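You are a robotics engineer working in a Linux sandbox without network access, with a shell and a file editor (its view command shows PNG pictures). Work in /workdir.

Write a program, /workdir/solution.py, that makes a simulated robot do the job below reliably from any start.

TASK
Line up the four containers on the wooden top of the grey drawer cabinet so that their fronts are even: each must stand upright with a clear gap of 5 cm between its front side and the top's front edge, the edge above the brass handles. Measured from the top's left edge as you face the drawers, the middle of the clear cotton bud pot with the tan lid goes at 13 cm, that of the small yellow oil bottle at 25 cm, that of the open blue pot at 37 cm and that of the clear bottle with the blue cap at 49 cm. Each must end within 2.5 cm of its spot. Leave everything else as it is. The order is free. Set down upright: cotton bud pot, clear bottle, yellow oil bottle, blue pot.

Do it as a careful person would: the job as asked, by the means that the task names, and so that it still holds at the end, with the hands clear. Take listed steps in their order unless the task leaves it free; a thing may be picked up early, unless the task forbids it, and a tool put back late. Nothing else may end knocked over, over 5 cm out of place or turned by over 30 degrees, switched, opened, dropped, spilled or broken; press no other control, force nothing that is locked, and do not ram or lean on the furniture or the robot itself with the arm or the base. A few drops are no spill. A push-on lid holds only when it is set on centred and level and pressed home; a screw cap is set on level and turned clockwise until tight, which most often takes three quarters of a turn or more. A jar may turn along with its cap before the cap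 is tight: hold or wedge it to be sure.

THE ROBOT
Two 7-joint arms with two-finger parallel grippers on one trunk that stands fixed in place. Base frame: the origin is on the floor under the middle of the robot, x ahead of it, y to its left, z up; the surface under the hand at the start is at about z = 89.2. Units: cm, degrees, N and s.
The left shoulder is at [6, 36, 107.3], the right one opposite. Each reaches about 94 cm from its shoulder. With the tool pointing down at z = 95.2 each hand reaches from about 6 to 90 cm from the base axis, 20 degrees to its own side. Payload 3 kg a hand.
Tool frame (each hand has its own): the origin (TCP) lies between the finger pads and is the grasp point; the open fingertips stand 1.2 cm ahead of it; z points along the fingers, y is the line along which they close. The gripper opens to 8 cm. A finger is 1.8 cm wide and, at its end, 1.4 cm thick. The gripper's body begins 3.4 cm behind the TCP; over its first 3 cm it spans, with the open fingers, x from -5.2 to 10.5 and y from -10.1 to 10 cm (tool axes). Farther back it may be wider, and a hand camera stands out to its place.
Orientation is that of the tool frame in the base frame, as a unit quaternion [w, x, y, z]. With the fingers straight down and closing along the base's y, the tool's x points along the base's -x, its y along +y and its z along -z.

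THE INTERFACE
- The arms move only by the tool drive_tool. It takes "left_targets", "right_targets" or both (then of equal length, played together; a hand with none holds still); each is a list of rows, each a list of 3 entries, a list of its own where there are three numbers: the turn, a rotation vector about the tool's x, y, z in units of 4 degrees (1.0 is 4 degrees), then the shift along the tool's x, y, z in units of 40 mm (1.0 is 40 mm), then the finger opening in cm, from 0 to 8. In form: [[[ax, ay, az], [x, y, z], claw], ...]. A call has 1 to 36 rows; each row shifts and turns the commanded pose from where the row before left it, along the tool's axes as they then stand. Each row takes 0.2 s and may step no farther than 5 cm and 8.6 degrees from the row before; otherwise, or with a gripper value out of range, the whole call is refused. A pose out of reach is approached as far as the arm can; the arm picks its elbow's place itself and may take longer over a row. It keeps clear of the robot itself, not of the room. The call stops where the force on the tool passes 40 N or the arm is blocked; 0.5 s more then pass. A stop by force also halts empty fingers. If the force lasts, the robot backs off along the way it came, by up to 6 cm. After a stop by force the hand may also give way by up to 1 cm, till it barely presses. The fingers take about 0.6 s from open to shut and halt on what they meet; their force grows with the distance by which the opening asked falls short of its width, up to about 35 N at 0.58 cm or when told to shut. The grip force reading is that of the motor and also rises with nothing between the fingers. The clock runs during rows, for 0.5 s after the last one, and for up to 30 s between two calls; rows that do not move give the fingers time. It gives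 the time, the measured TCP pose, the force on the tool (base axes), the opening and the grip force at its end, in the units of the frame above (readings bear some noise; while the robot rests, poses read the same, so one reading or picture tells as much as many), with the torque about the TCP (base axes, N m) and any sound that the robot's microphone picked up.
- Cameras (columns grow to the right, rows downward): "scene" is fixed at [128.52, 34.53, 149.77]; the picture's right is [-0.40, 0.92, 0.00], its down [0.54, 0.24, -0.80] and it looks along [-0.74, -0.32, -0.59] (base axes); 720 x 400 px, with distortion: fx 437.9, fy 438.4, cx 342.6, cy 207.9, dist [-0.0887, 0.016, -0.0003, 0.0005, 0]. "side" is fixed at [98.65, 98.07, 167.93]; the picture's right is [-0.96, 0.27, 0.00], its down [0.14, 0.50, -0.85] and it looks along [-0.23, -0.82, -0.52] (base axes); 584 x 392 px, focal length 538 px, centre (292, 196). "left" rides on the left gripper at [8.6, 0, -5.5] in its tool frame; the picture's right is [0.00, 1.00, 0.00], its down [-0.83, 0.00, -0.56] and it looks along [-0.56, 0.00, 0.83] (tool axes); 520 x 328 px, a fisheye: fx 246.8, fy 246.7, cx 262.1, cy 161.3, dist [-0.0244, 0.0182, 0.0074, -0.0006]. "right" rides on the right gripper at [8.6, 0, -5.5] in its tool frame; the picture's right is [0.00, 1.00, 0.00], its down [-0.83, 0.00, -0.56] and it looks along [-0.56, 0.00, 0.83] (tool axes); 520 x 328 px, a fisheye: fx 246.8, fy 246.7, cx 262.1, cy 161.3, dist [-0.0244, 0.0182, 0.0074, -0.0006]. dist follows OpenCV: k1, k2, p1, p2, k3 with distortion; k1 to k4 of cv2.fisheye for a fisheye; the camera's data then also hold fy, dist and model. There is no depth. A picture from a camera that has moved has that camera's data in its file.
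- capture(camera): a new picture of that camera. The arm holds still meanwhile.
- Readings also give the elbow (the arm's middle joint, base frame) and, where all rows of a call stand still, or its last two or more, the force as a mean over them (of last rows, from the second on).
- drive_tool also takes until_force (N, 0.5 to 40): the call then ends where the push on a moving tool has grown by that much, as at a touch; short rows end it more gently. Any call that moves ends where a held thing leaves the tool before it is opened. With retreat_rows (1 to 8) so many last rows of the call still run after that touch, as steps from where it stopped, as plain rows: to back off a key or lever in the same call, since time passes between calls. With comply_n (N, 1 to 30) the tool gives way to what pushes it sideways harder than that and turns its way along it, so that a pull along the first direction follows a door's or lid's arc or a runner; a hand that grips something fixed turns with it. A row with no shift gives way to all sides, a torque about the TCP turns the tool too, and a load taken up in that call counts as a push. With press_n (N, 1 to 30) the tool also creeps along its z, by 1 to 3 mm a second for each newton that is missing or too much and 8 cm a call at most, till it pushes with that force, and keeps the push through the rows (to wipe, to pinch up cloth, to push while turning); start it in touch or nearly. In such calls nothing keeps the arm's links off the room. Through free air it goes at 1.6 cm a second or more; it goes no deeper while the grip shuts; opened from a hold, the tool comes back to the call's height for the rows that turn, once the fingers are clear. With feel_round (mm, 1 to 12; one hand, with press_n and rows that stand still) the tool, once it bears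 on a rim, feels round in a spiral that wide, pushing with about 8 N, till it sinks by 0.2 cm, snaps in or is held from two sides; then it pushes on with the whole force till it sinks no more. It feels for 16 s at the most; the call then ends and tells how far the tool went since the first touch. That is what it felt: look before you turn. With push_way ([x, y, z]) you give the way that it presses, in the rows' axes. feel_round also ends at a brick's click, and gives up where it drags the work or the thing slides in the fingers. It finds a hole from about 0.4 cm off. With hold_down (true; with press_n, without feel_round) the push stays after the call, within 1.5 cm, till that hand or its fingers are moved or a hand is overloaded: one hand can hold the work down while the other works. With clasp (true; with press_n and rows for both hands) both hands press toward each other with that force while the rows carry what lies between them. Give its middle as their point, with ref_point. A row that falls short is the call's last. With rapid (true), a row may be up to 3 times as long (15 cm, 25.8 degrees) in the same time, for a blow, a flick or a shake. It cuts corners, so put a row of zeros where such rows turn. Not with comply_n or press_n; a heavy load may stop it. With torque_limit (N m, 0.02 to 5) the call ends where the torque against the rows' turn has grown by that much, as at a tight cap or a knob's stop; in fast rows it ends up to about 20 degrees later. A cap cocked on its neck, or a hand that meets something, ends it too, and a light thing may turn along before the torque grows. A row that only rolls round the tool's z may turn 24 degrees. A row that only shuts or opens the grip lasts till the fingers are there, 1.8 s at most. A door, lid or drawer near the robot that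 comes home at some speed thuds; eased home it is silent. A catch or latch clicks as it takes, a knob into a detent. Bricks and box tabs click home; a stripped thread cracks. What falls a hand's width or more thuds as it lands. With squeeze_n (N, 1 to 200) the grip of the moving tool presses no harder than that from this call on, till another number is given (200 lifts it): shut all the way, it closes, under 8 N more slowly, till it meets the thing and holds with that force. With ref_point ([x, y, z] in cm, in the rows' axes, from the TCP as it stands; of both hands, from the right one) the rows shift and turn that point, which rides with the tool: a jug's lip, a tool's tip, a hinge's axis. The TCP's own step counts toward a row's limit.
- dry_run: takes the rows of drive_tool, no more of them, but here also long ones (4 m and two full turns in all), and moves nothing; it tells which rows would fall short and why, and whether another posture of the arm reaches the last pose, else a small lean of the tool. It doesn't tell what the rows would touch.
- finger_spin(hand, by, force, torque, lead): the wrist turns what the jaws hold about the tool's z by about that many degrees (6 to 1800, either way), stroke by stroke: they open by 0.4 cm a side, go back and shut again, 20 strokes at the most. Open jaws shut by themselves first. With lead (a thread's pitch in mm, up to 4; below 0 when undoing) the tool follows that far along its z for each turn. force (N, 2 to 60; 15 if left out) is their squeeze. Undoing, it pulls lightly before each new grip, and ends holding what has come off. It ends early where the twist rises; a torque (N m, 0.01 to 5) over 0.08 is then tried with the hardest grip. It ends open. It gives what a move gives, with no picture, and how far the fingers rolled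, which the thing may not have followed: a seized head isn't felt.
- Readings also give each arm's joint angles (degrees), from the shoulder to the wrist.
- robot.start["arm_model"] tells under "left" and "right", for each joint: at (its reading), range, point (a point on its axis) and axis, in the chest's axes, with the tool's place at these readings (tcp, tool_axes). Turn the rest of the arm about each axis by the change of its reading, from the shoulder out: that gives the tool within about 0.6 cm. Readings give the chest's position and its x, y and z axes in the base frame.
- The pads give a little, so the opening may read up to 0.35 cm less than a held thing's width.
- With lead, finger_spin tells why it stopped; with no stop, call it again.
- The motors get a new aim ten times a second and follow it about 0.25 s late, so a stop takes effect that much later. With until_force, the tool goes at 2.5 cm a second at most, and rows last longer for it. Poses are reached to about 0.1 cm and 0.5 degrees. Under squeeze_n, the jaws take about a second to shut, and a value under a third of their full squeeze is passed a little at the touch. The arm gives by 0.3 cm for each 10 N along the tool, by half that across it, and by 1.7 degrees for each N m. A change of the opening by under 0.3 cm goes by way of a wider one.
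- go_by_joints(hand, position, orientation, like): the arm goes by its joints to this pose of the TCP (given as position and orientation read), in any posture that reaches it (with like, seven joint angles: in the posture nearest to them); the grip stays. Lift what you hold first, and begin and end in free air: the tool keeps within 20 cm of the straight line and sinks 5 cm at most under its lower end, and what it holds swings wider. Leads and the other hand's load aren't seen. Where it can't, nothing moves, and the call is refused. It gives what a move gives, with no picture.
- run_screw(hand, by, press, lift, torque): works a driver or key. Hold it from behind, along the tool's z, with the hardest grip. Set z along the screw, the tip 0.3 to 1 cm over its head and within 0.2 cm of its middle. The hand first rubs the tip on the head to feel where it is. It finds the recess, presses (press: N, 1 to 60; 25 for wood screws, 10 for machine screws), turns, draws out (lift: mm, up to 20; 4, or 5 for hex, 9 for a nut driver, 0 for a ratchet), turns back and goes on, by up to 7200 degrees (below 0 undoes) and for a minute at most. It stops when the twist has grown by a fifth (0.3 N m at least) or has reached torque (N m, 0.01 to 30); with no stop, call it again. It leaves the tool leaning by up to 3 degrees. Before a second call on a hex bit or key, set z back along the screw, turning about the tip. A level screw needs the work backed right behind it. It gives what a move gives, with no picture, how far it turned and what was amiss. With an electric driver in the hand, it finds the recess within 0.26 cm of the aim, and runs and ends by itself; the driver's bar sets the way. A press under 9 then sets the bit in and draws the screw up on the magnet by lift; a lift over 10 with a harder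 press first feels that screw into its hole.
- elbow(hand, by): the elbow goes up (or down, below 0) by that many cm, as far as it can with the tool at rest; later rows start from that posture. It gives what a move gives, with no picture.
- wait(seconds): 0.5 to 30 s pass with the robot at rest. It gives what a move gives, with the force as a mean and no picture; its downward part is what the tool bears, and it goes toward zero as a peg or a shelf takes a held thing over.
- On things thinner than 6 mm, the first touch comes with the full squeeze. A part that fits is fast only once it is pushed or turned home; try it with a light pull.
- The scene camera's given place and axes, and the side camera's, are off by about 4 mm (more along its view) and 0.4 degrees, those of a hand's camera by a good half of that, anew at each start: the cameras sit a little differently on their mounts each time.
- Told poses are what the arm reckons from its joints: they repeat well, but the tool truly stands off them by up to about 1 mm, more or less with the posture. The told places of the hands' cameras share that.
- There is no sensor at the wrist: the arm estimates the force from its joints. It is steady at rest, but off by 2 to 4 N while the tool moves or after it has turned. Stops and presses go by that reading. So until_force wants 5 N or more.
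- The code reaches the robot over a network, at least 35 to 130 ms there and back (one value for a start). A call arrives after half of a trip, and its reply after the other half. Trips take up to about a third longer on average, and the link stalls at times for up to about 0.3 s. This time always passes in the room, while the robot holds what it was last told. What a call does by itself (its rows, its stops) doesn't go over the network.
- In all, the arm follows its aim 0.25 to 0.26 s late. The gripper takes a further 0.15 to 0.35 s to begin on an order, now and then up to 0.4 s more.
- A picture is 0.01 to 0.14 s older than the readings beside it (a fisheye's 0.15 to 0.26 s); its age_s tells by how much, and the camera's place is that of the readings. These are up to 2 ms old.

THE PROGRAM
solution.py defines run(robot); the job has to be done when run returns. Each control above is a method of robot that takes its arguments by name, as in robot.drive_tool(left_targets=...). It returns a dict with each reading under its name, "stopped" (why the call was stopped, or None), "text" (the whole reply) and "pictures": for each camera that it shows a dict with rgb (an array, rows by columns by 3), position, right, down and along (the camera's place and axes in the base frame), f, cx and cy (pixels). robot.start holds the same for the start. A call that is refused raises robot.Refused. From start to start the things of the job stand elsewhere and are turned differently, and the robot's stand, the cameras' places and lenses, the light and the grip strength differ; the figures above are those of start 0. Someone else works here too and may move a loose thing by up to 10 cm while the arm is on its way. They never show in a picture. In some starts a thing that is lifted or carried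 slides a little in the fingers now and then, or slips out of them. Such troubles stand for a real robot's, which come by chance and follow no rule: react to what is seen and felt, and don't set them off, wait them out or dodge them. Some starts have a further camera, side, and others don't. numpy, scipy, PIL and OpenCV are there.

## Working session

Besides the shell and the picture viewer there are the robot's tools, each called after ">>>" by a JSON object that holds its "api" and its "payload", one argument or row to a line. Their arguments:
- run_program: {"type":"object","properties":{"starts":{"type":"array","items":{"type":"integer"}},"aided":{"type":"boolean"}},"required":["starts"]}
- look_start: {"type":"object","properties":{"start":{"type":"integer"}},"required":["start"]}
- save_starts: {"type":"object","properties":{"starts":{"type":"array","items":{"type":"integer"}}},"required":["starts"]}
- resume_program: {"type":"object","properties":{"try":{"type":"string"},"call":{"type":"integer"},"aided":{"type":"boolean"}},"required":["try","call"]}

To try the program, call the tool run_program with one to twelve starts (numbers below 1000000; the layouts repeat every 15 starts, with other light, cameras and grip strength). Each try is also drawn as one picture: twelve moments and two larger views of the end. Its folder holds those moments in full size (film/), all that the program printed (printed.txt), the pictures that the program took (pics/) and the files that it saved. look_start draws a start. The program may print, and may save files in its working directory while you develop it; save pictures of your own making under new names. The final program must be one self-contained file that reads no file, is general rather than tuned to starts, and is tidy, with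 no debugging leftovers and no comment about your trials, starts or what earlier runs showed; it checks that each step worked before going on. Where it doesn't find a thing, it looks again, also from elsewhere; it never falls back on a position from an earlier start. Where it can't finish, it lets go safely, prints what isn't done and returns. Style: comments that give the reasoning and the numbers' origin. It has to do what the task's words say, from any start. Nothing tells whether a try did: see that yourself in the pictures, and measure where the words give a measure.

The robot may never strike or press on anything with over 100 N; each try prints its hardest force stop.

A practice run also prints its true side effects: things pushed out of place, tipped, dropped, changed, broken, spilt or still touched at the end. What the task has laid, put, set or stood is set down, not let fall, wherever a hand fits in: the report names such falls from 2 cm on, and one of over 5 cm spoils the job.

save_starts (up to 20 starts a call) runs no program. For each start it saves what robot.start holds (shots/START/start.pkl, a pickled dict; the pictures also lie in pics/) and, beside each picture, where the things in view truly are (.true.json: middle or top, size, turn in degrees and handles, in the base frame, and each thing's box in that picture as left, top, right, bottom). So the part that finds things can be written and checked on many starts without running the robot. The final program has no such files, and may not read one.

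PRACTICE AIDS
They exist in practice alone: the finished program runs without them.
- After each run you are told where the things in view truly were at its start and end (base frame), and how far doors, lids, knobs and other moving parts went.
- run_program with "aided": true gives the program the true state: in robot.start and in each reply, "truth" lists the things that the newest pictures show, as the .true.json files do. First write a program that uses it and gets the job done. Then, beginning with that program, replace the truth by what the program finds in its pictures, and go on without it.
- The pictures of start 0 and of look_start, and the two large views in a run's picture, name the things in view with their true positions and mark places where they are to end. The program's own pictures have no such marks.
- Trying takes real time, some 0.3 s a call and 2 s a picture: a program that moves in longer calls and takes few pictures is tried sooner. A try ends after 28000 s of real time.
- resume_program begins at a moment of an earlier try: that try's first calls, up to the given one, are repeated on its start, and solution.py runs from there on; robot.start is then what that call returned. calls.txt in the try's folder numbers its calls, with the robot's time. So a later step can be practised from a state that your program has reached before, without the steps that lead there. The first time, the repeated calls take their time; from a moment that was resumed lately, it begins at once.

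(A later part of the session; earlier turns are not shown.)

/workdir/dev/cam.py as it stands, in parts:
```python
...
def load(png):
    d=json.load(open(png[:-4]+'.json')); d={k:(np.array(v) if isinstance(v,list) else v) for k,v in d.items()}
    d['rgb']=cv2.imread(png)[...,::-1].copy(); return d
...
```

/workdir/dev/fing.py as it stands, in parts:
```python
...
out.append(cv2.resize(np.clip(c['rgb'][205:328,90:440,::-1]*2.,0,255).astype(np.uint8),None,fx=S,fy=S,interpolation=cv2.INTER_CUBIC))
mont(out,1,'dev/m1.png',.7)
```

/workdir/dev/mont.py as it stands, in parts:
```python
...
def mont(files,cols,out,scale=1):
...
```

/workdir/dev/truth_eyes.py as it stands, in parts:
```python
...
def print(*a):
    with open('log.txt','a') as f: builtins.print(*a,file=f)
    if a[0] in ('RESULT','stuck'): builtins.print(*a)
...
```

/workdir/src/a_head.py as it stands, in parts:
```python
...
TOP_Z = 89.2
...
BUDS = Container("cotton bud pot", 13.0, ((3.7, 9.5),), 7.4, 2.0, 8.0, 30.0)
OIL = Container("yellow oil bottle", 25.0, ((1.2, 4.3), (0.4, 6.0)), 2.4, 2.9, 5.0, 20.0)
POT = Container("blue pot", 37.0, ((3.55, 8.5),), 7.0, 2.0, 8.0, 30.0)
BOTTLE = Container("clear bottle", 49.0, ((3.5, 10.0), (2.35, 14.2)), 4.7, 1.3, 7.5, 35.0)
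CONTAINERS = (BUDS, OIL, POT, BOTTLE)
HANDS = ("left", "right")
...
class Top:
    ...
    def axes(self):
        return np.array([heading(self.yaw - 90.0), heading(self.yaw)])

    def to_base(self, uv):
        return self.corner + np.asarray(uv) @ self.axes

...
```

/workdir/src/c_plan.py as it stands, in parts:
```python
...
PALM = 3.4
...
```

```bash
cd /workdir; for s in 1 2 4 9; do echo "== $s"; python3 - $s <<'E'
import sys,re
L=open(f'/workdir/runs/005_start{sys.argv[1]}/log.txt').read().splitlines()
for i,l in enumerate(L):
    if 'truth' in l and 'cap' not in l:
        a,b=[eval(x) for x in re.findall(r'\[.*?\]',l)]
        j=i
        while not L[j].startswith('  t'): j-=1
        g=float(re.search(r' w \S+ (\S+)',L[j]).group(1))
        if abs(a[0]-b[0])+abs(a[1]-b[1])>1 and g<5: print('\n'.join(x[:130] for x in L[j-2:i+1]))
E
done; for s in 0 7; do echo == $s; grep -B2 -A7 -E "tilt ([3-9]|[1-9][0-9])" runs/005_start$s/log.txt | cut -c1-150 | head -24; done; grep -h -E "stopped|sound|heard" runs/005*/log.txt | cut -c1-400
```

```text
== 1
MOVE cotton bud pot left 38.0 [-10. -10.] 2.5
  t48.2 left 11 {} [79.68, 12.47, 109.68] w 8.0 0.0 F [-1.8, 1.6, -1.0] q [15, 24, 3, 96, -14, 23, 18]  
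  t51.1 left 11 {} [89.32, 10.8, 101.25] w 8.0 0.0 F [-0.6, -1.2, -0.4] q [16, 49, 2, 67, -13, 27, 16]  
        truth cotton bud pot [89.7, 10.7, 93.9] -> [95.4, 10.0, 93.9] tilt 0 yaw -136.0
== 2
MOVE cotton bud pot left 38.0 [-20. -10.] 3.8
  t50.0 left 12 {} [76.07, 0.05, 109.86] w 8.0 0.1 F [1.2, 0.0, -4.4] q [25, 26, 2, 92, -12, 24, 16]  
  t53.7 left 11 {} [85.23, -3.54, 101.08] w 8.0 0.0 F [-2.0, -0.2, -1.7] q [25, 54, 2, 59, -11, 30, 14]  
        truth cotton bud pot [85.7, -3.5, 93.9] -> [92.8, -9.4, 94.0] tilt 0 yaw -53.0
== 4
MOVE cotton bud pot left 20.0 [-10. -10.] 1.1
  t70.4 left 11 {} [82.41, 16.14, 107.87] w 7.94 0.1 F [-0.7, 0.6, -1.1] q [19, 34, -6, 74, 2, 52, 4]  
  t72.5 left 7 {} [86.37, 15.38, 101.14] w 7.94 0.0 F [2.1, 0.9, -0.6] q [18, 47, -6, 63, 3, 50, 4]  
        truth cotton bud pot [86.6, 15.4, 93.9] -> [91.0, 12.6, 93.9] tilt 0 yaw -26.0
== 9
MOVE blue pot right 0.0 [-30.  30.] 4.9
  t72.2 right 12 {} [71.86, -11.27, 107.77] w 8.01 0.1 F [1.3, 0.3, -1.1] q [17, 29, 5, 77, -2, 74, 52]  
  t74.1 right 6 {} [73.06, -12.41, 100.13] w 8.01 0.0 F [0.7, -1.6, 1.5] q [16, 33, 5, 82, -3, 65, 51]  
        truth blue tool pot [73.1, -12.4, 93.5] -> [80.9, -15.1, 93.5] tilt 0 yaw -71.0
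== 0
== 7
  t92.0 left 7 {'until_force': 7.0} [83.27, 19.6, 99.23] w 7.19 27.9 F [-0.8, 0.2, 0.7] q [30, 37, -17, 96, 38, 4, -26] stopped in row 4 (left hand): the force on the tool changed by as much as was asked; the commanded pose now lies on the row's line, as far along as the tool got {'stopped in row 4 (left hand)': "the force on the tool changed by as much as was asked; the commanded pose now lies on
  t90.0 right 7 {'until_force': 7.0} [63.09, -0.78, 97.24] w 6.96 24.5 F [-0.6, -0.2, 1.4] q [27, 27, 5, 96, -3, 57, 3] stopped in row 4 (right hand): the force on the tool changed by as much as was asked; the commanded pose now lies on the row's line, as far along as the tool got {'stopped in row 4 (right hand)': "the force on the tool changed by as much as was asked; the commanded pose now lies 
```

```bash
cd /workdir; for s in 0 7; do echo == $s; grep -B8 -A4 "stopped" runs/005_start$s/log.txt | cut -c1-135; done; echo; grep -h -A3 "squeeze_n" runs/005*/log.txt | grep squeeze | awk '{print $5,$10,$11}' | sort | awk '{printf "%s | ", $0}'; python3 - <<'E'
import pickle,glob,numpy as np
NM={'cotton bud pot':'cotton bud pot','yellow oil bottle':'yellow oil bottle','blue pot':'blue tool pot','clear bottle':'cleaning alcohol bottle'}
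print()
for f in sorted(glob.glob('/workdir/runs/005*/saved.pkl')):
    S=pickle.load(open(f,'rb')); o=[]
    for r in S:
        if r['tag'][0] in('gripped','lifted','carried'):
            t=r['truth'][NM[r['tag'][1]]]; d=r['state'][r['cam']+'_position'][2]-t['centre'][2]
            if r['tag'][0]=='gripped': d0=d
            elif d-d0>.2 or t['tilt']>1: o.append((r['tag'],round(d-d0,2),t['tilt'],r['state'][r['cam']+'_width']))
    print(f[14:-10],o)
E
```

```text
== 0
  t84.2 left 9 {'until_force': 7.0} [93.32, 15.31, 97.55] w 8.0 0.1 F [0.2, -3.5, 1.9] q [28, 62, -24, 58, 34, 20, -13]  
  t86.1 left 3 {'squeeze_n': 30.0} [93.28, 15.32, 97.58] w 7.28 27.4 F [1.2, -2.1, 2.2] q [29, 61, -24, 59, 34, 20, -13]  
        truth cotton bud pot [93.8, 15.2, 93.9] -> [93.8, 15.1, 94.0] tilt 0 yaw 41.0
        truth cotton bud pot [93.8, 15.1, 94.0] -> [93.8, 15.1, 93.9] tilt 0 yaw 41.0
  t87.8 left 5 {} [93.33, 15.21, 99.19] w 7.28 27.3 F [0.9, -3.0, 1.0] q [29, 60, -25, 58, 33, 21, -12]  
        truth cotton bud pot [93.8, 15.1, 93.9] -> [93.8, 15.0, 95.6] tilt 0 yaw 41.0
  t90.6 left 8 {} [83.27, 19.61, 99.22] w 7.19 27.8 F [0.1, -1.9, 0.7] q [30, 37, -17, 96, 38, 4, -26]  
        truth cotton bud pot [93.8, 15.0, 95.6] -> [84.4, 19.3, 94.0] tilt 0 yaw 36.0
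  t92.0 left 7 {'until_force': 7.0} [83.27, 19.6, 99.23] w 7.19 27.9 F [-0.8, 0.2, 0.7] q [30, 37, -17, 96, 38, 4, -26] stopped in row 
  t93.6 left 3 {} [83.27, 19.61, 99.23] w 8.0 0.1 F [-0.2, -0.6, -0.6] q [29, 37, -16, 96, 38, 4, -27]  
        truth cotton bud pot [84.4, 19.3, 94.0] -> [84.4, 19.3, 93.9] tilt 0 yaw 36.0
  t95.2 left 5 {} [83.28, 19.59, 102.71] w 8.0 0.1 F [0.7, -1.5, 0.9] q [32, 34, -20, 97, 36, 8, -24]  
  t96.5 left 3 {} [83.28, 19.59, 102.68] w 8.0 0.1 F [0.6, -1.6, 0.8] q [32, 34, -20, 96, 36, 8, -24]  
== 7
  t77.5 right 12 {} [74.42, -10.85, 107.72] w 8.01 0.0 F [0.4, -0.1, 0.9] q [19, 35, 2, 68, -1, 78, -9]  
  t79.1 right 5 {} [74.51, -10.86, 100.2] w 8.01 0.1 F [1.0, -0.3, -0.5] q [18, 36, 2, 76, -2, 68, -9]  
  t82.0 right 11 {'until_force': 7.0} [74.47, -10.91, 95.65] w 8.01 0.1 F [-1.0, 1.7, -0.9] q [18, 39, 2, 78, -2, 63, -9]  
  t84.1 right 3 {'squeeze_n': 30.0} [74.47, -10.92, 95.68] w 6.96 23.6 F [-0.8, 1.3, -0.8] q [18, 39, 2, 78, -2, 63, -9]  
  t85.8 right 5 {} [74.56, -10.94, 97.2] w 6.96 23.8 F [-1.1, -0.2, -0.9] q [18, 38, 2, 77, -2, 65, -9]  
        truth blue tool pot [74.5, -10.9, 93.5] -> [74.5, -10.9, 95.0] tilt 0 yaw 154.0
  t88.6 right 11 {} [63.14, -0.84, 97.23] w 6.96 23.9 F [2.3, 0.1, 2.5] q [27, 27, 5, 96, -3, 57, 3]  
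        truth blue tool pot [74.5, -10.9, 95.0] -> [63.6, -0.6, 93.5] tilt 0 yaw 158.0
  t90.0 right 7 {'until_force': 7.0} [63.09, -0.78, 97.24] w 6.96 24.5 F [-0.6, -0.2, 1.4] q [27, 27, 5, 96, -3, 57, 3] stopped in row 
        truth blue tool pot [63.6, -0.6, 93.5] -> [63.5, -0.5, 93.5] tilt 0 yaw 158.0
  t91.5 right 3 {} [63.13, -0.81, 97.23] w 8.01 0.0 F [-0.9, 0.5, 0.5] q [27, 27, 5, 96, -3, 57, 3]  
        truth blue tool pot [63.5, -0.5, 93.5] -> [63.6, -0.6, 93.5] tilt 0 yaw 158.0
  t93.3 right 6 {} [63.12, -0.86, 101.76] w 8.01 0.0 F [-2.6, -1.0, 0.7] q [27, 24, 6, 94, -3, 62, 3]  

20.0} 2.34 17.8 | 20.0} 2.34 19.2 | 20.0} 2.34 20.9 | 20.0} 2.34 20.9 | 20.0} 2.35 18.4 | 20.0} 2.35 19.4 | 20.0} 2.35 19.8 | 20.0} 2.35 20.3 | 20.0} 2.35 20.5 | 20.0} 2.35 22.3 | 20.0} 2.36 17.8 | 20.0} 2.36 20.5 | 30.0} 6.88 24.8 | 30.0} 6.89 25.1 | 30.0} 6.89 28.2 | 30.0} 6.92 25.1 | 30.0} 6.95 22.4 | 30.0} 6.96 23.6 | 30.0} 6.97 27.3 | 30.0} 6.99 24.3 | 30.0} 7.01 25.1 | 30.0} 7.04 26.5 | 30.0} 7.05 22.4 | 30.0} 7.05 28.3 | 30.0} 7.1 23.7 | 30.0} 7.1 25.5 | 30.0} 7.16 24.7 | 30.0} 7.24 24.8 | 30.0} 7.28 27.4 | 30.0} 7.31 24.2 | 30.0} 7.31 27.2 | 30.0} 7.32 22.9 | 30.0} 7.32 25.2 | 30.0} 7.33 21.5 | 30.0} 7.33 25.0 | 35.0} 4.51 33.0 | 35.0} 4.52 24.8 | 35.0} 4.52 32.0 | 35.0} 4.55 23.6 | 35.0} 4.64 24.3 | 35.0} 4.64 31.9 | 35.0} 4.64 32.7 | 35.0} 4.64 35.1 | 35.0} 4.65 22.5 | 35.0} 4.65 35.3 | 35.0} 4.66 33.2 | 35.0} 4.67 23.0 | 
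005_start0 [(('carried', 'cotton bud pot'), 1.54, 0, 7.19)]
005_start1 []
005_start10 []
005_start11 []
005_start12 []
005_start2 []
005_start4 []
005_start5 []
005_start6 []
005_start7 [(('carried', 'blue pot'), 1.55, 0, 6.96)]
005_start8 []
005_start9 []
```

```bash
cd /workdir; cat > dev/data.py <<'E'
import pickle,glob,cv2,numpy as np
NMS={'cotton bud pot':'cotton bud pot','yellow oil bottle':'yellow oil bottle','blue pot':'blue tool pot','clear bottle':'cleaning alcohol bottle'}
def load(run):
    S=pickle.load(open(f'{run}/saved.pkl','rb'))
    for r in S: r['pic']['rgb']=cv2.imdecode(r['pic'].pop('png'),1)
    return S
def runs(pat='*'): return [f[:-10] for f in sorted(glob.glob(f'/workdir/runs/{pat}/saved.pkl'))]
E
python3 - <<'E'
import sys; sys.path.insert(0,'dev')
from data import *; from mont import mont
S=load('runs/005_start0')
ims=[]
for r in S:
    if r['tag'][0] in('gate','hover','lifted'):
        im=r['pic']['rgb'][...,::-1].copy(); cv2.putText(im,str(r['tag']),(60,15),0,.5,(0,255,0)); ims.append(im)
mont(ims,3,'dev/m1.png')
E
```

```text
(no output)
```

View /workdir/dev/m1.png

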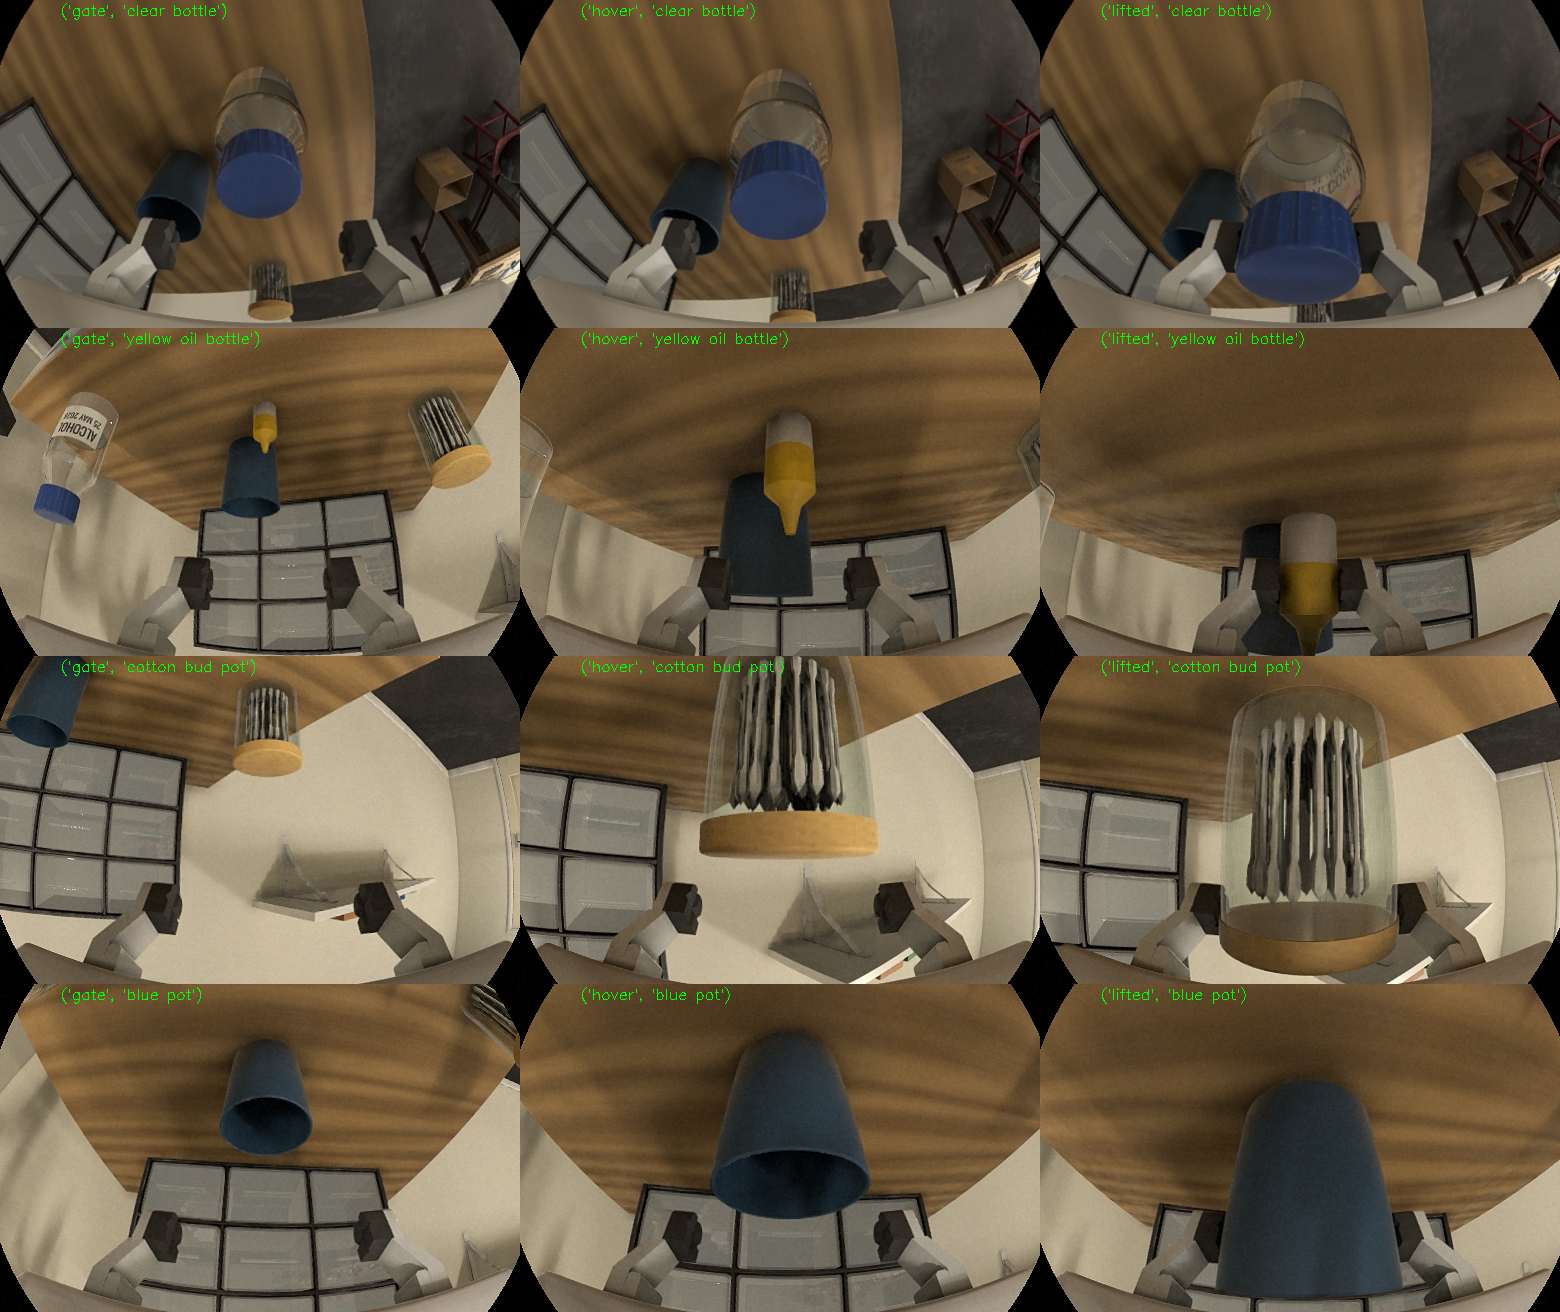

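```bash
cd /workdir; cat > src/b1_view.py <<'E'


# ---------------------------------------------------------------- pictures

MOUNT = np.array([8.6, 0.0, -5.5])
MOUNT_AXES = np.array([[0.0, 1.0, 0.0], [-0.827, 0.0, -0.5622], [-0.5622, 0.0, 0.827]])
PAD_SIDE, PAD_BACK, PAD_ROOT, PAD_TIP = 0.87, 0.95, -0.85, 0.85


def grid(*axes):
    return np.stack(np.meshgrid(*axes, indexing="ij"), -1)


def best_offset(score, reach, dimensions, rounds, count=13):
    best = np.zeros(dimensions)
    for _ in range(rounds):
        trials = best + grid(*[np.linspace(-reach, reach, count)] * dimensions).reshape(-1, dimensions)
        step = 2 * reach / (count - 1)
        scores = score(trials, step)
        best, reach = trials[np.argmax(scores)], 1.5 * step
    return best, scores.max()


class View:
    def __init__(self, picture, shift=(0.0, 0.0, 0.0), opening=None):
        self.lens = picture
        self.axes = np.array([picture["right"], picture["down"], picture["along"]])
        self.shift = np.array(shift)
        self.position = np.array(picture["position"]) + self.shift @ self.axes
        self.opening = opening
        self.log = np.log(cv2.GaussianBlur(np.float32(picture["rgb"]), (0, 0), 0.8) + 6.0)
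        self.clear = np.ones(self.log.shape[:2], np.float32)
        if opening is not None:
            self.mask_hand()

    def to_pixels(self, local):
        x, y, z = np.moveaxis(local, -1, 0)
        lens = self.lens
        if lens.get("model") == "fisheye":
            off_axis = np.hypot(x, y) + 1e-9
            angle = np.minimum(np.arctan2(off_axis, z), 2.0)
            scale = angle * np.polyval([*lens["dist"][::-1], 1.0], angle ** 2) / off_axis
            x, y = x * scale, y * scale
        else:
            x, y = (np.clip(c / np.maximum(z, 1e-3), -1.3, 1.3) for c in (x, y))
            k1, k2, p1, p2, k3 = lens.get("dist", np.zeros(5))
            r2 = x * x + y * y
            scale = np.polyval([k3, k2, k1, 1.0], r2)
            x, y = (x * scale + 2 * p1 * x * y + p2 * (r2 + 2 * x * x),
                    y * scale + p1 * (r2 + 2 * y * y) + 2 * p2 * x * y)
        return np.stack([lens["f"] * x + lens["cx"], lens.get("fy", lens["f"]) * y + lens["cy"]], -1)

    def project(self, points):
        return self.to_pixels((points - self.position) @ self.axes.T)

    def project_tool(self, points, shift=None):
        return self.to_pixels((points - MOUNT) @ MOUNT_AXES.T - (self.shift if shift is None else shift))

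    @staticmethod
    def sample(image, pixels):
        flat = np.float32(pixels).reshape(-1, 1, 2)
        values = np.concatenate([cv2.remap(image, flat[k:k + 30000], None, cv2.INTER_LINEAR)
                                 for k in range(0, len(flat), 30000)])
        return values.reshape(pixels.shape[:-1] + image.shape[2:])

    def mask_hand(self):
        rows, columns = np.indices(self.clear.shape)
        self.clear[np.hypot(columns - self.lens["cx"], rows - self.lens["cy"]) > 1.07 * self.lens["f"]] = 0
        jaw = self.opening / 2
        parts = [grid([-3.0, 2.0], [y, y + 2.0], [-PALM]) for y in np.arange(-11.0, 11.0, 2.0)]
        for side in (-1, 1):
            tip = grid([-0.95, 0.95], side * (jaw + np.array([-0.1, 1.55])), [-0.95, 1.0])
            parts += [tip, np.concatenate([tip[:, :, :1] + [0, side * 0.2, 0],
                                           grid([-1.15, 1.15], side * (jaw + np.array([0.8, 2.9])), [-2.0, -4.0])], 2)]
        for part in parts:
            outline = cv2.convexHull(np.int32(np.round(self.project_tool(part.reshape(-1, 3)))))
            cv2.fillConvexPoly(self.clear, outline, 0.0)


def mount_shift(view):
    back = view.opening / 2 + PAD_BACK
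    seams = []
    for side in (-1, 1):
        seams.append(grid([PAD_SIDE], [side * back], np.linspace(PAD_ROOT + 0.15, PAD_TIP - 0.15, 10)))
        seams.append(grid(np.linspace(-PAD_SIDE + 0.15, PAD_SIDE - 0.15, 10), [side * back], [PAD_ROOT]))
    seams = np.concatenate([seam.reshape(-1, 3) for seam in seams])
    outward = np.sign(seams[:, 1:2]) * [1.0, 0.0]
    bright = view.log.mean(-1)

    def contrast(shifts, step):
        pixels = view.project_tool(seams, shifts[:, None])
        span = max(1.2, 20.0 * step) * outward
        light, dark = np.exp(view.sample(bright, pixels + span)), np.exp(view.sample(bright, pixels - span))
        return np.sqrt(np.maximum((light - dark).reshape(len(shifts), 4, -1).mean(2), 0)).mean(1)

    return best_offset(contrast, 0.9, 3, 3)
E
cat > dev/lib.py <<'E'
import sys; sys.path.insert(0,'/workdir/dev')
from data import *; from mont import mont
import glob as _g
exec(compile(''.join(open(f).read() for f in sorted(_g.glob('/workdir/src/*.py'))),'core','exec'))
NM={BUDS:'cotton bud pot',OIL:'yellow oil bottle',POT:'blue tool pot',BOTTLE:'cleaning alcohol bottle'}
BY={c.name:c for c in CONTAINERS}
def true_top(T):
    t=T['spares cabinet top']; top=Top(np.zeros(2),t['yaw'],62.,41.); top.corner=np.array(t['centre'][:2])-top.to_base([31,29]); return top
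def true_places(T): return {c:np.array(T[n]['centre'][:2]) for c,n in NM.items()}
E
cat > dev/t_cal.py <<'E'
from lib import *
A=[];ims=[]
for run in runs():
    S=load(run)
    for h in HANDS:
        o=[]
        for r in S:
            if r['cam']==h and r['tag'][0] in('survey','lookout','gate','hover'):
                v=View(r['pic'],opening=r['state'][h+'_width']); d,c=mount_shift(v); o.append([*d,c,v.opening])
        o=np.array(o); m=o[:,4]>7.8; A.append(o[m].mean(0)[:3])
        print(run[-11:],h,o[m].mean(0).round(2),o[m].std(0).round(3),o[~m].mean(0).round(2) if (~m).any() else '')
        r=[r for r in S if r['cam']==h][0]; v=View(r['pic'],A[-1],8.)
        im=r['pic']['rgb'][...,::-1].copy(); cv2.drawContours(im,cv2.findContours(np.uint8(v.clear),cv2.RETR_LIST,1)[0],-1,(0,255,0)); ims.append(im[180:])
A=np.array(A); print(A[::2].mean(0),A[1::2].mean(0),A.std(0))
mont(ims[:8],2,'/workdir/dev/m1.png',1.5)
E
cd dev; python3 t_cal.py
```

```text
/004_start3 left [ 0.01  0.19 -0.03  7.45  8.01] [0.005 0.    0.003 1.002 0.   ] [ 0.01  0.22 -0.08  6.85  5.  ]
/004_start3 right [-0.13  0.54 -0.03  6.42  8.01] [0.003 0.003 0.004 0.464 0.   ] [-0.14  0.53 -0.03  6.89  7.5 ]
/005_start0 left [-0.27  0.21 -0.17  8.36  8.  ] [0.    0.005 0.    0.791 0.   ] [-0.27  0.24 -0.21  7.23  4.99]
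/005_start0 right [ 0.17  0.48 -0.48  7.33  8.  ] [0.004 0.    0.    0.579 0.   ] [ 0.16  0.5  -0.49  7.55  7.51]
/005_start1 left [-0.06  0.13 -0.02  6.99  8.  ] [0.003 0.151 0.107 1.128 0.   ] [-0.06  0.1  -0.11  5.91  5.  ]
/005_start1 right [-0.01  0.16 -0.    6.77  7.99] [0.004 0.004 0.004 0.447 0.02 ] [-0.02  0.15 -0.01  6.73  7.5 ]
005_start10 left [-0.09  0.04 -0.63  6.93  8.  ] [0.004 0.005 0.008 0.486 0.   ] [-0.08  0.07 -0.68  5.76  5.  ]
005_start10 right [ 0.29  0.2  -0.12  6.71  7.99] [0.004 0.004 0.005 0.475 0.017] [ 0.29  0.2  -0.12  6.97  7.5 ]
005_start11 left [ 0.03  0.33 -0.86  6.83  8.  ] [0.006 0.005 0.004 0.761 0.   ] [ 0.02  0.34 -0.93  5.71  5.  ]
005_start11 right [-0.29  0.25 -0.63  7.57  7.98] [0.003 0.003 0.    0.427 0.014] [-0.3   0.26 -0.63  8.    7.5 ]
005_start12 left [-0.03  0.57 -0.38  7.6   8.  ] [0.    0.004 0.004 0.741 0.   ] [-0.02  0.6  -0.42  6.08  4.99]
005_start12 right [-0.    0.51 -0.67  7.32  8.  ] [0.    0.    0.004 0.49  0.   ] [-0.    0.5  -0.68  7.78  7.51]
/005_start2 left [ 0.31  0.36 -0.19  8.61  8.  ] [0.005 0.    0.    1.116 0.   ] [ 0.31  0.39 -0.24  7.49  5.  ]
/005_start2 right [ 0.    0.27 -0.21  7.98  7.99] [0.003 0.003 0.004 0.567 0.017] [-0.    0.26 -0.22  8.5   7.52]
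/005_start4 left [0.31 0.24 0.07 6.72 7.99] [0.005 0.009 0.015 0.671 0.04 ] [0.31 0.26 0.04 6.14 6.26]
/005_start4 right [-0.08  0.42 -0.39  6.85  8.02] [0.    0.004 0.004 0.286 0.   ] 
/005_start5 left [0.18 0.09 0.16 7.96 7.99] [0.005 0.    0.005 0.44  0.   ] [0.18 0.1  0.09 6.23 5.  ]
/005_start5 right [ 0.08  0.37 -0.75  7.18  7.99] [0.004 0.    0.    0.391 0.   ] [ 0.07  0.36 -0.78  7.22  7.51]
/005_start6 left [ 0.02  0.36 -0.27  7.26  8.01] [0.005 0.    0.004 0.489 0.   ] [ 0.03  0.38 -0.32  5.83  5.03]
/005_start6 right [ 0.02  0.05 -0.64  7.39  8.01] [0.003 0.006 0.004 0.467 0.   ] [ 0.01  0.07 -0.64  7.44  7.5 ]
/005_start7 left [ 0.09  0.15 -0.    7.21  7.98] [0.    0.006 0.006 0.482 0.035] [ 0.09  0.16 -0.06  5.95  5.  ]
/005_start7 right [ 0.02  0.37 -0.62  6.63  8.01] [0.007 0.004 0.005 0.545 0.   ] [ 0.01  0.36 -0.62  7.    7.49]
/005_start8 left [ 0.03  0.15 -0.37  7.32  8.  ] [0.    0.004 0.004 0.782 0.   ] [ 0.03  0.17 -0.44  6.23  5.03]
/005_start8 right [0.02 0.19 0.31 7.14 8.  ] [0.    0.004 0.004 0.551 0.   ] [0.02 0.18 0.3  7.36 7.5 ]
/005_start9 left [-0.22  0.26 -0.38  7.17  8.01] [0.    0.    0.    0.676 0.   ] [-0.23  0.27 -0.45  5.87  5.01]
/005_start9 right [ 0.36  0.15 -0.18  7.22  8.01] [0.005 0.005 0.    0.291 0.   ] [ 0.36  0.16 -0.17  7.13  7.5 ]
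[ 0.0259324   0.23661313 -0.23561803] [ 0.03455701  0.30362695 -0.33869792] [0.16503617 0.14568103 0.30111954]
```

View /workdir/dev/m1.png

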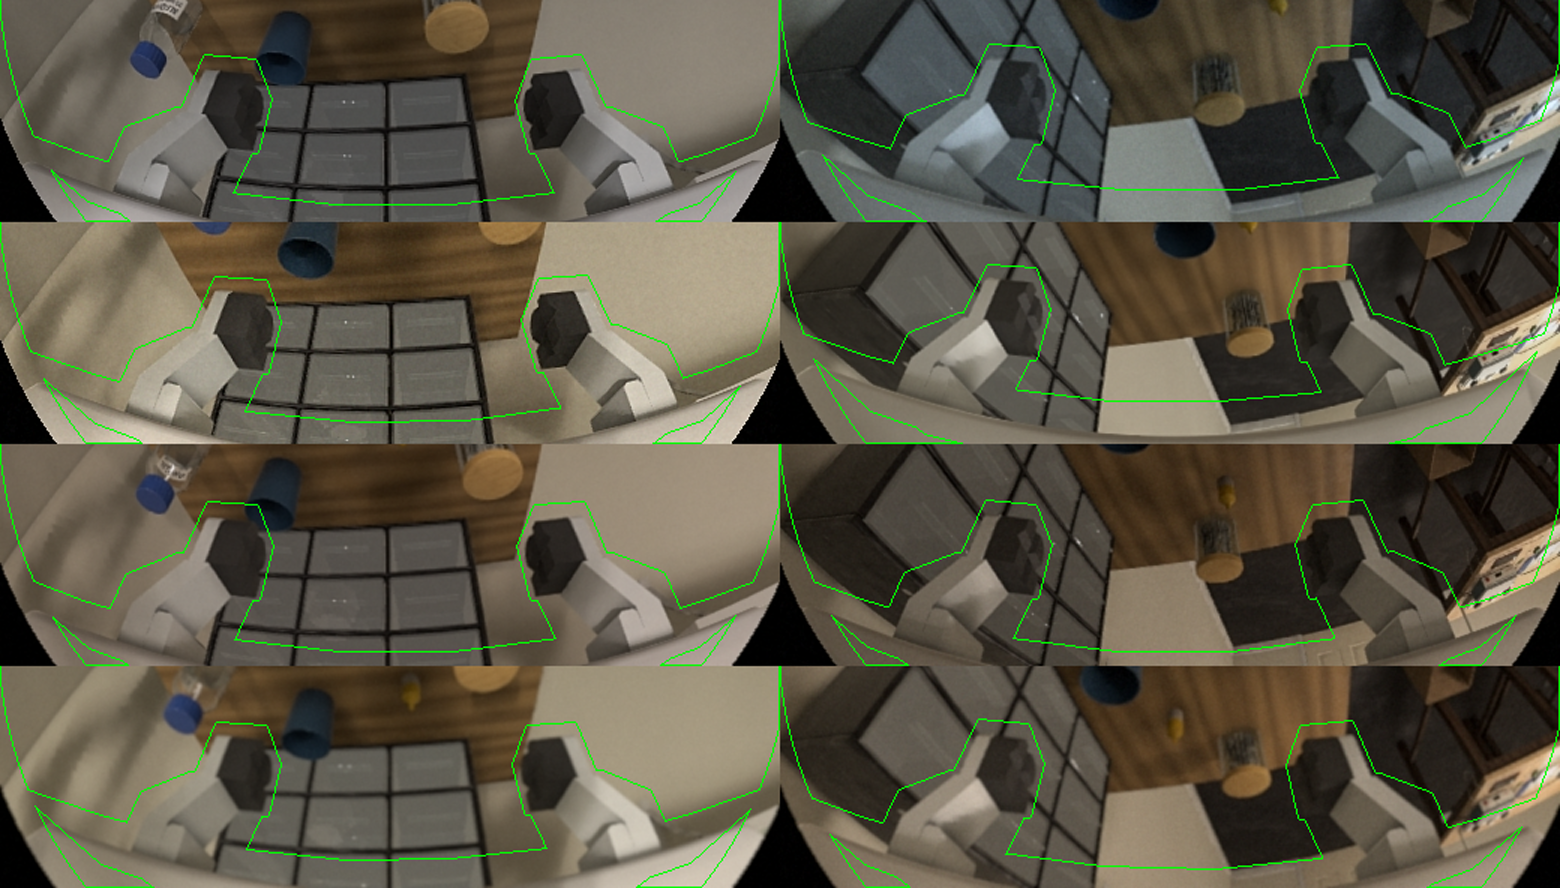

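```bash
cd /workdir; sed -i 's/^PAD_SIDE, PAD_BACK, PAD_ROOT, PAD_TIP = .*/PAD_SIDE, PAD_BACK, PAD_ROOT, PAD_TIP = 0.87, 0.9, -0.55, 1.1/; s/\[-0.95, 1.0\])/[-0.65, 1.2])/' src/b1_view.py; cat > dev/t_col.py <<'E'
from lib import *
parts={'lid':(BUDS,3.0,8.7,9.5),'buds':(BUDS,1.8,1,5),'yellow':(OIL,.6,2.7,3.6),'foot':(OIL,.5,.3,.8),'pot':(POT,2.6,1.5,7.5),'cap':(BOTTLE,1.7,12.2,14),'glass':(BOTTLE,2.5,1,7)}
rng=np.random.default_rng(0)
D={k:[] for k in list(parts)+['wood','palm']}
for run in runs():
    S=load(run); sh={}
    for r in S:
        h=r['cam']
        if h not in HANDS or r['tag'][0] not in('survey','lookout','gate','hover'): continue
        if h not in sh: sh[h]=mount_shift(View(r['pic'],opening=8.))[0]
        v=View(r['pic'],sh[h],r['state'][h+'_width']); top=true_top(r['truth']); pl=true_places(r['truth'])
        P=top.to_base(grid(np.arange(2,60,1.5),np.arange(2,38,1.5)).reshape(-1,2)); px=v.project(np.c_[P,np.full(len(P),TOP_Z)]); ok=v.sample(v.clear,px)>.9
        f=lambda L:np.stack([L[...,0]-L[...,1],L[...,1]-L[...,2],L[...,1]],-1)
        W=f(v.sample(v.log,px[ok])); w=np.median(W,0); D['wood'].append((W-w)[rng.integers(0,len(W),30)])
        D['palm'].append(f(v.log[322:326,200:320:16].reshape(-1,3))-w)
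        for k,(it,R,z0,z1) in parts.items():
            if r['tag'][1] not in (None,it.name): continue
            if r['tag'][1] is None and h=='right': continue
            a=rng.uniform(0,6.28,30); P=np.c_[pl[it]+R*np.sqrt(rng.uniform(0,1,(30,1)))*np.c_[np.cos(a),np.sin(a)],TOP_Z+rng.uniform(z0,z1,30)]
            px=v.project(P); ok=v.sample(v.clear,px)>.9
            if ok.any(): D[k].append(f(v.sample(v.log,px[ok]))-w)
        if r['tag'][0]=='lookout' and len(D['wood'])%2: pass
cols={'lid':(0,165,255),'buds':(200,200,200),'yellow':(0,255,255),'foot':(255,0,255),'pot':(255,255,0),'cap':(255,0,0),'glass':(0,255,0),'wood':(0,0,255),'palm':(255,255,255)}
im=np.zeros((700,1500,3),np.uint8)
for k in D:
    X=np.concatenate(D[k]); print(k,len(X),'p2',np.percentile(X,2,0).round(2),'med',np.median(X,0).round(2),'p98',np.percentile(X,98,0).round(2))
    for x in X[rng.integers(0,len(X),1500)]:
        cv2.circle(im,(int(600+x[0]*500),int(420-x[1]*200)),1,cols[k],-1); cv2.circle(im,(int(1200+x[2]*250),int(420-x[1]*200)),1,cols[k],-1)
cv2.imwrite('m1.png',im)
E
cd dev; python3 t_col.py
```

```text
lid 3720 p2 [-0.04 -0.05  0.03] med [-0.01  0.05  0.42] p98 [0.02 0.11 0.63]
buds 3720 p2 [-0.23 -0.37 -0.74] med [-0.2  -0.32  0.11] p98 [0.   0.08 0.66]
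yellow 3600 p2 [-0.03  0.43 -0.02] med [0.   0.63 0.4 ] p98 [0.05 1.11 0.67]
foot 3600 p2 [-0.14 -0.3  -0.15] med [-0.09 -0.11  0.24] p98 [0.03 0.96 0.49]
pot 3659 p2 [-0.65 -0.71 -2.21] med [-0.5  -0.62 -0.45] p98 [-0.28 -0.45 -0.14]
cap 3600 p2 [-0.58 -0.98 -0.43] med [-0.46 -0.88 -0.16] p98 [-0.36 -0.77  0.03]
glass 3600 p2 [-0.24 -0.54 -0.24] med [-0.15 -0.27  0.12] p98 [-0.06 -0.14  0.74]
wood 8940 p2 [-0.48 -0.65 -0.83] med [-0. -0.  0.] p98 [0.04 0.11 0.43]
palm 9536 p2 [-0.24 -0.4  -0.23] med [-0.19 -0.31  0.57] p98 [-0.09 -0.18  0.92]
```

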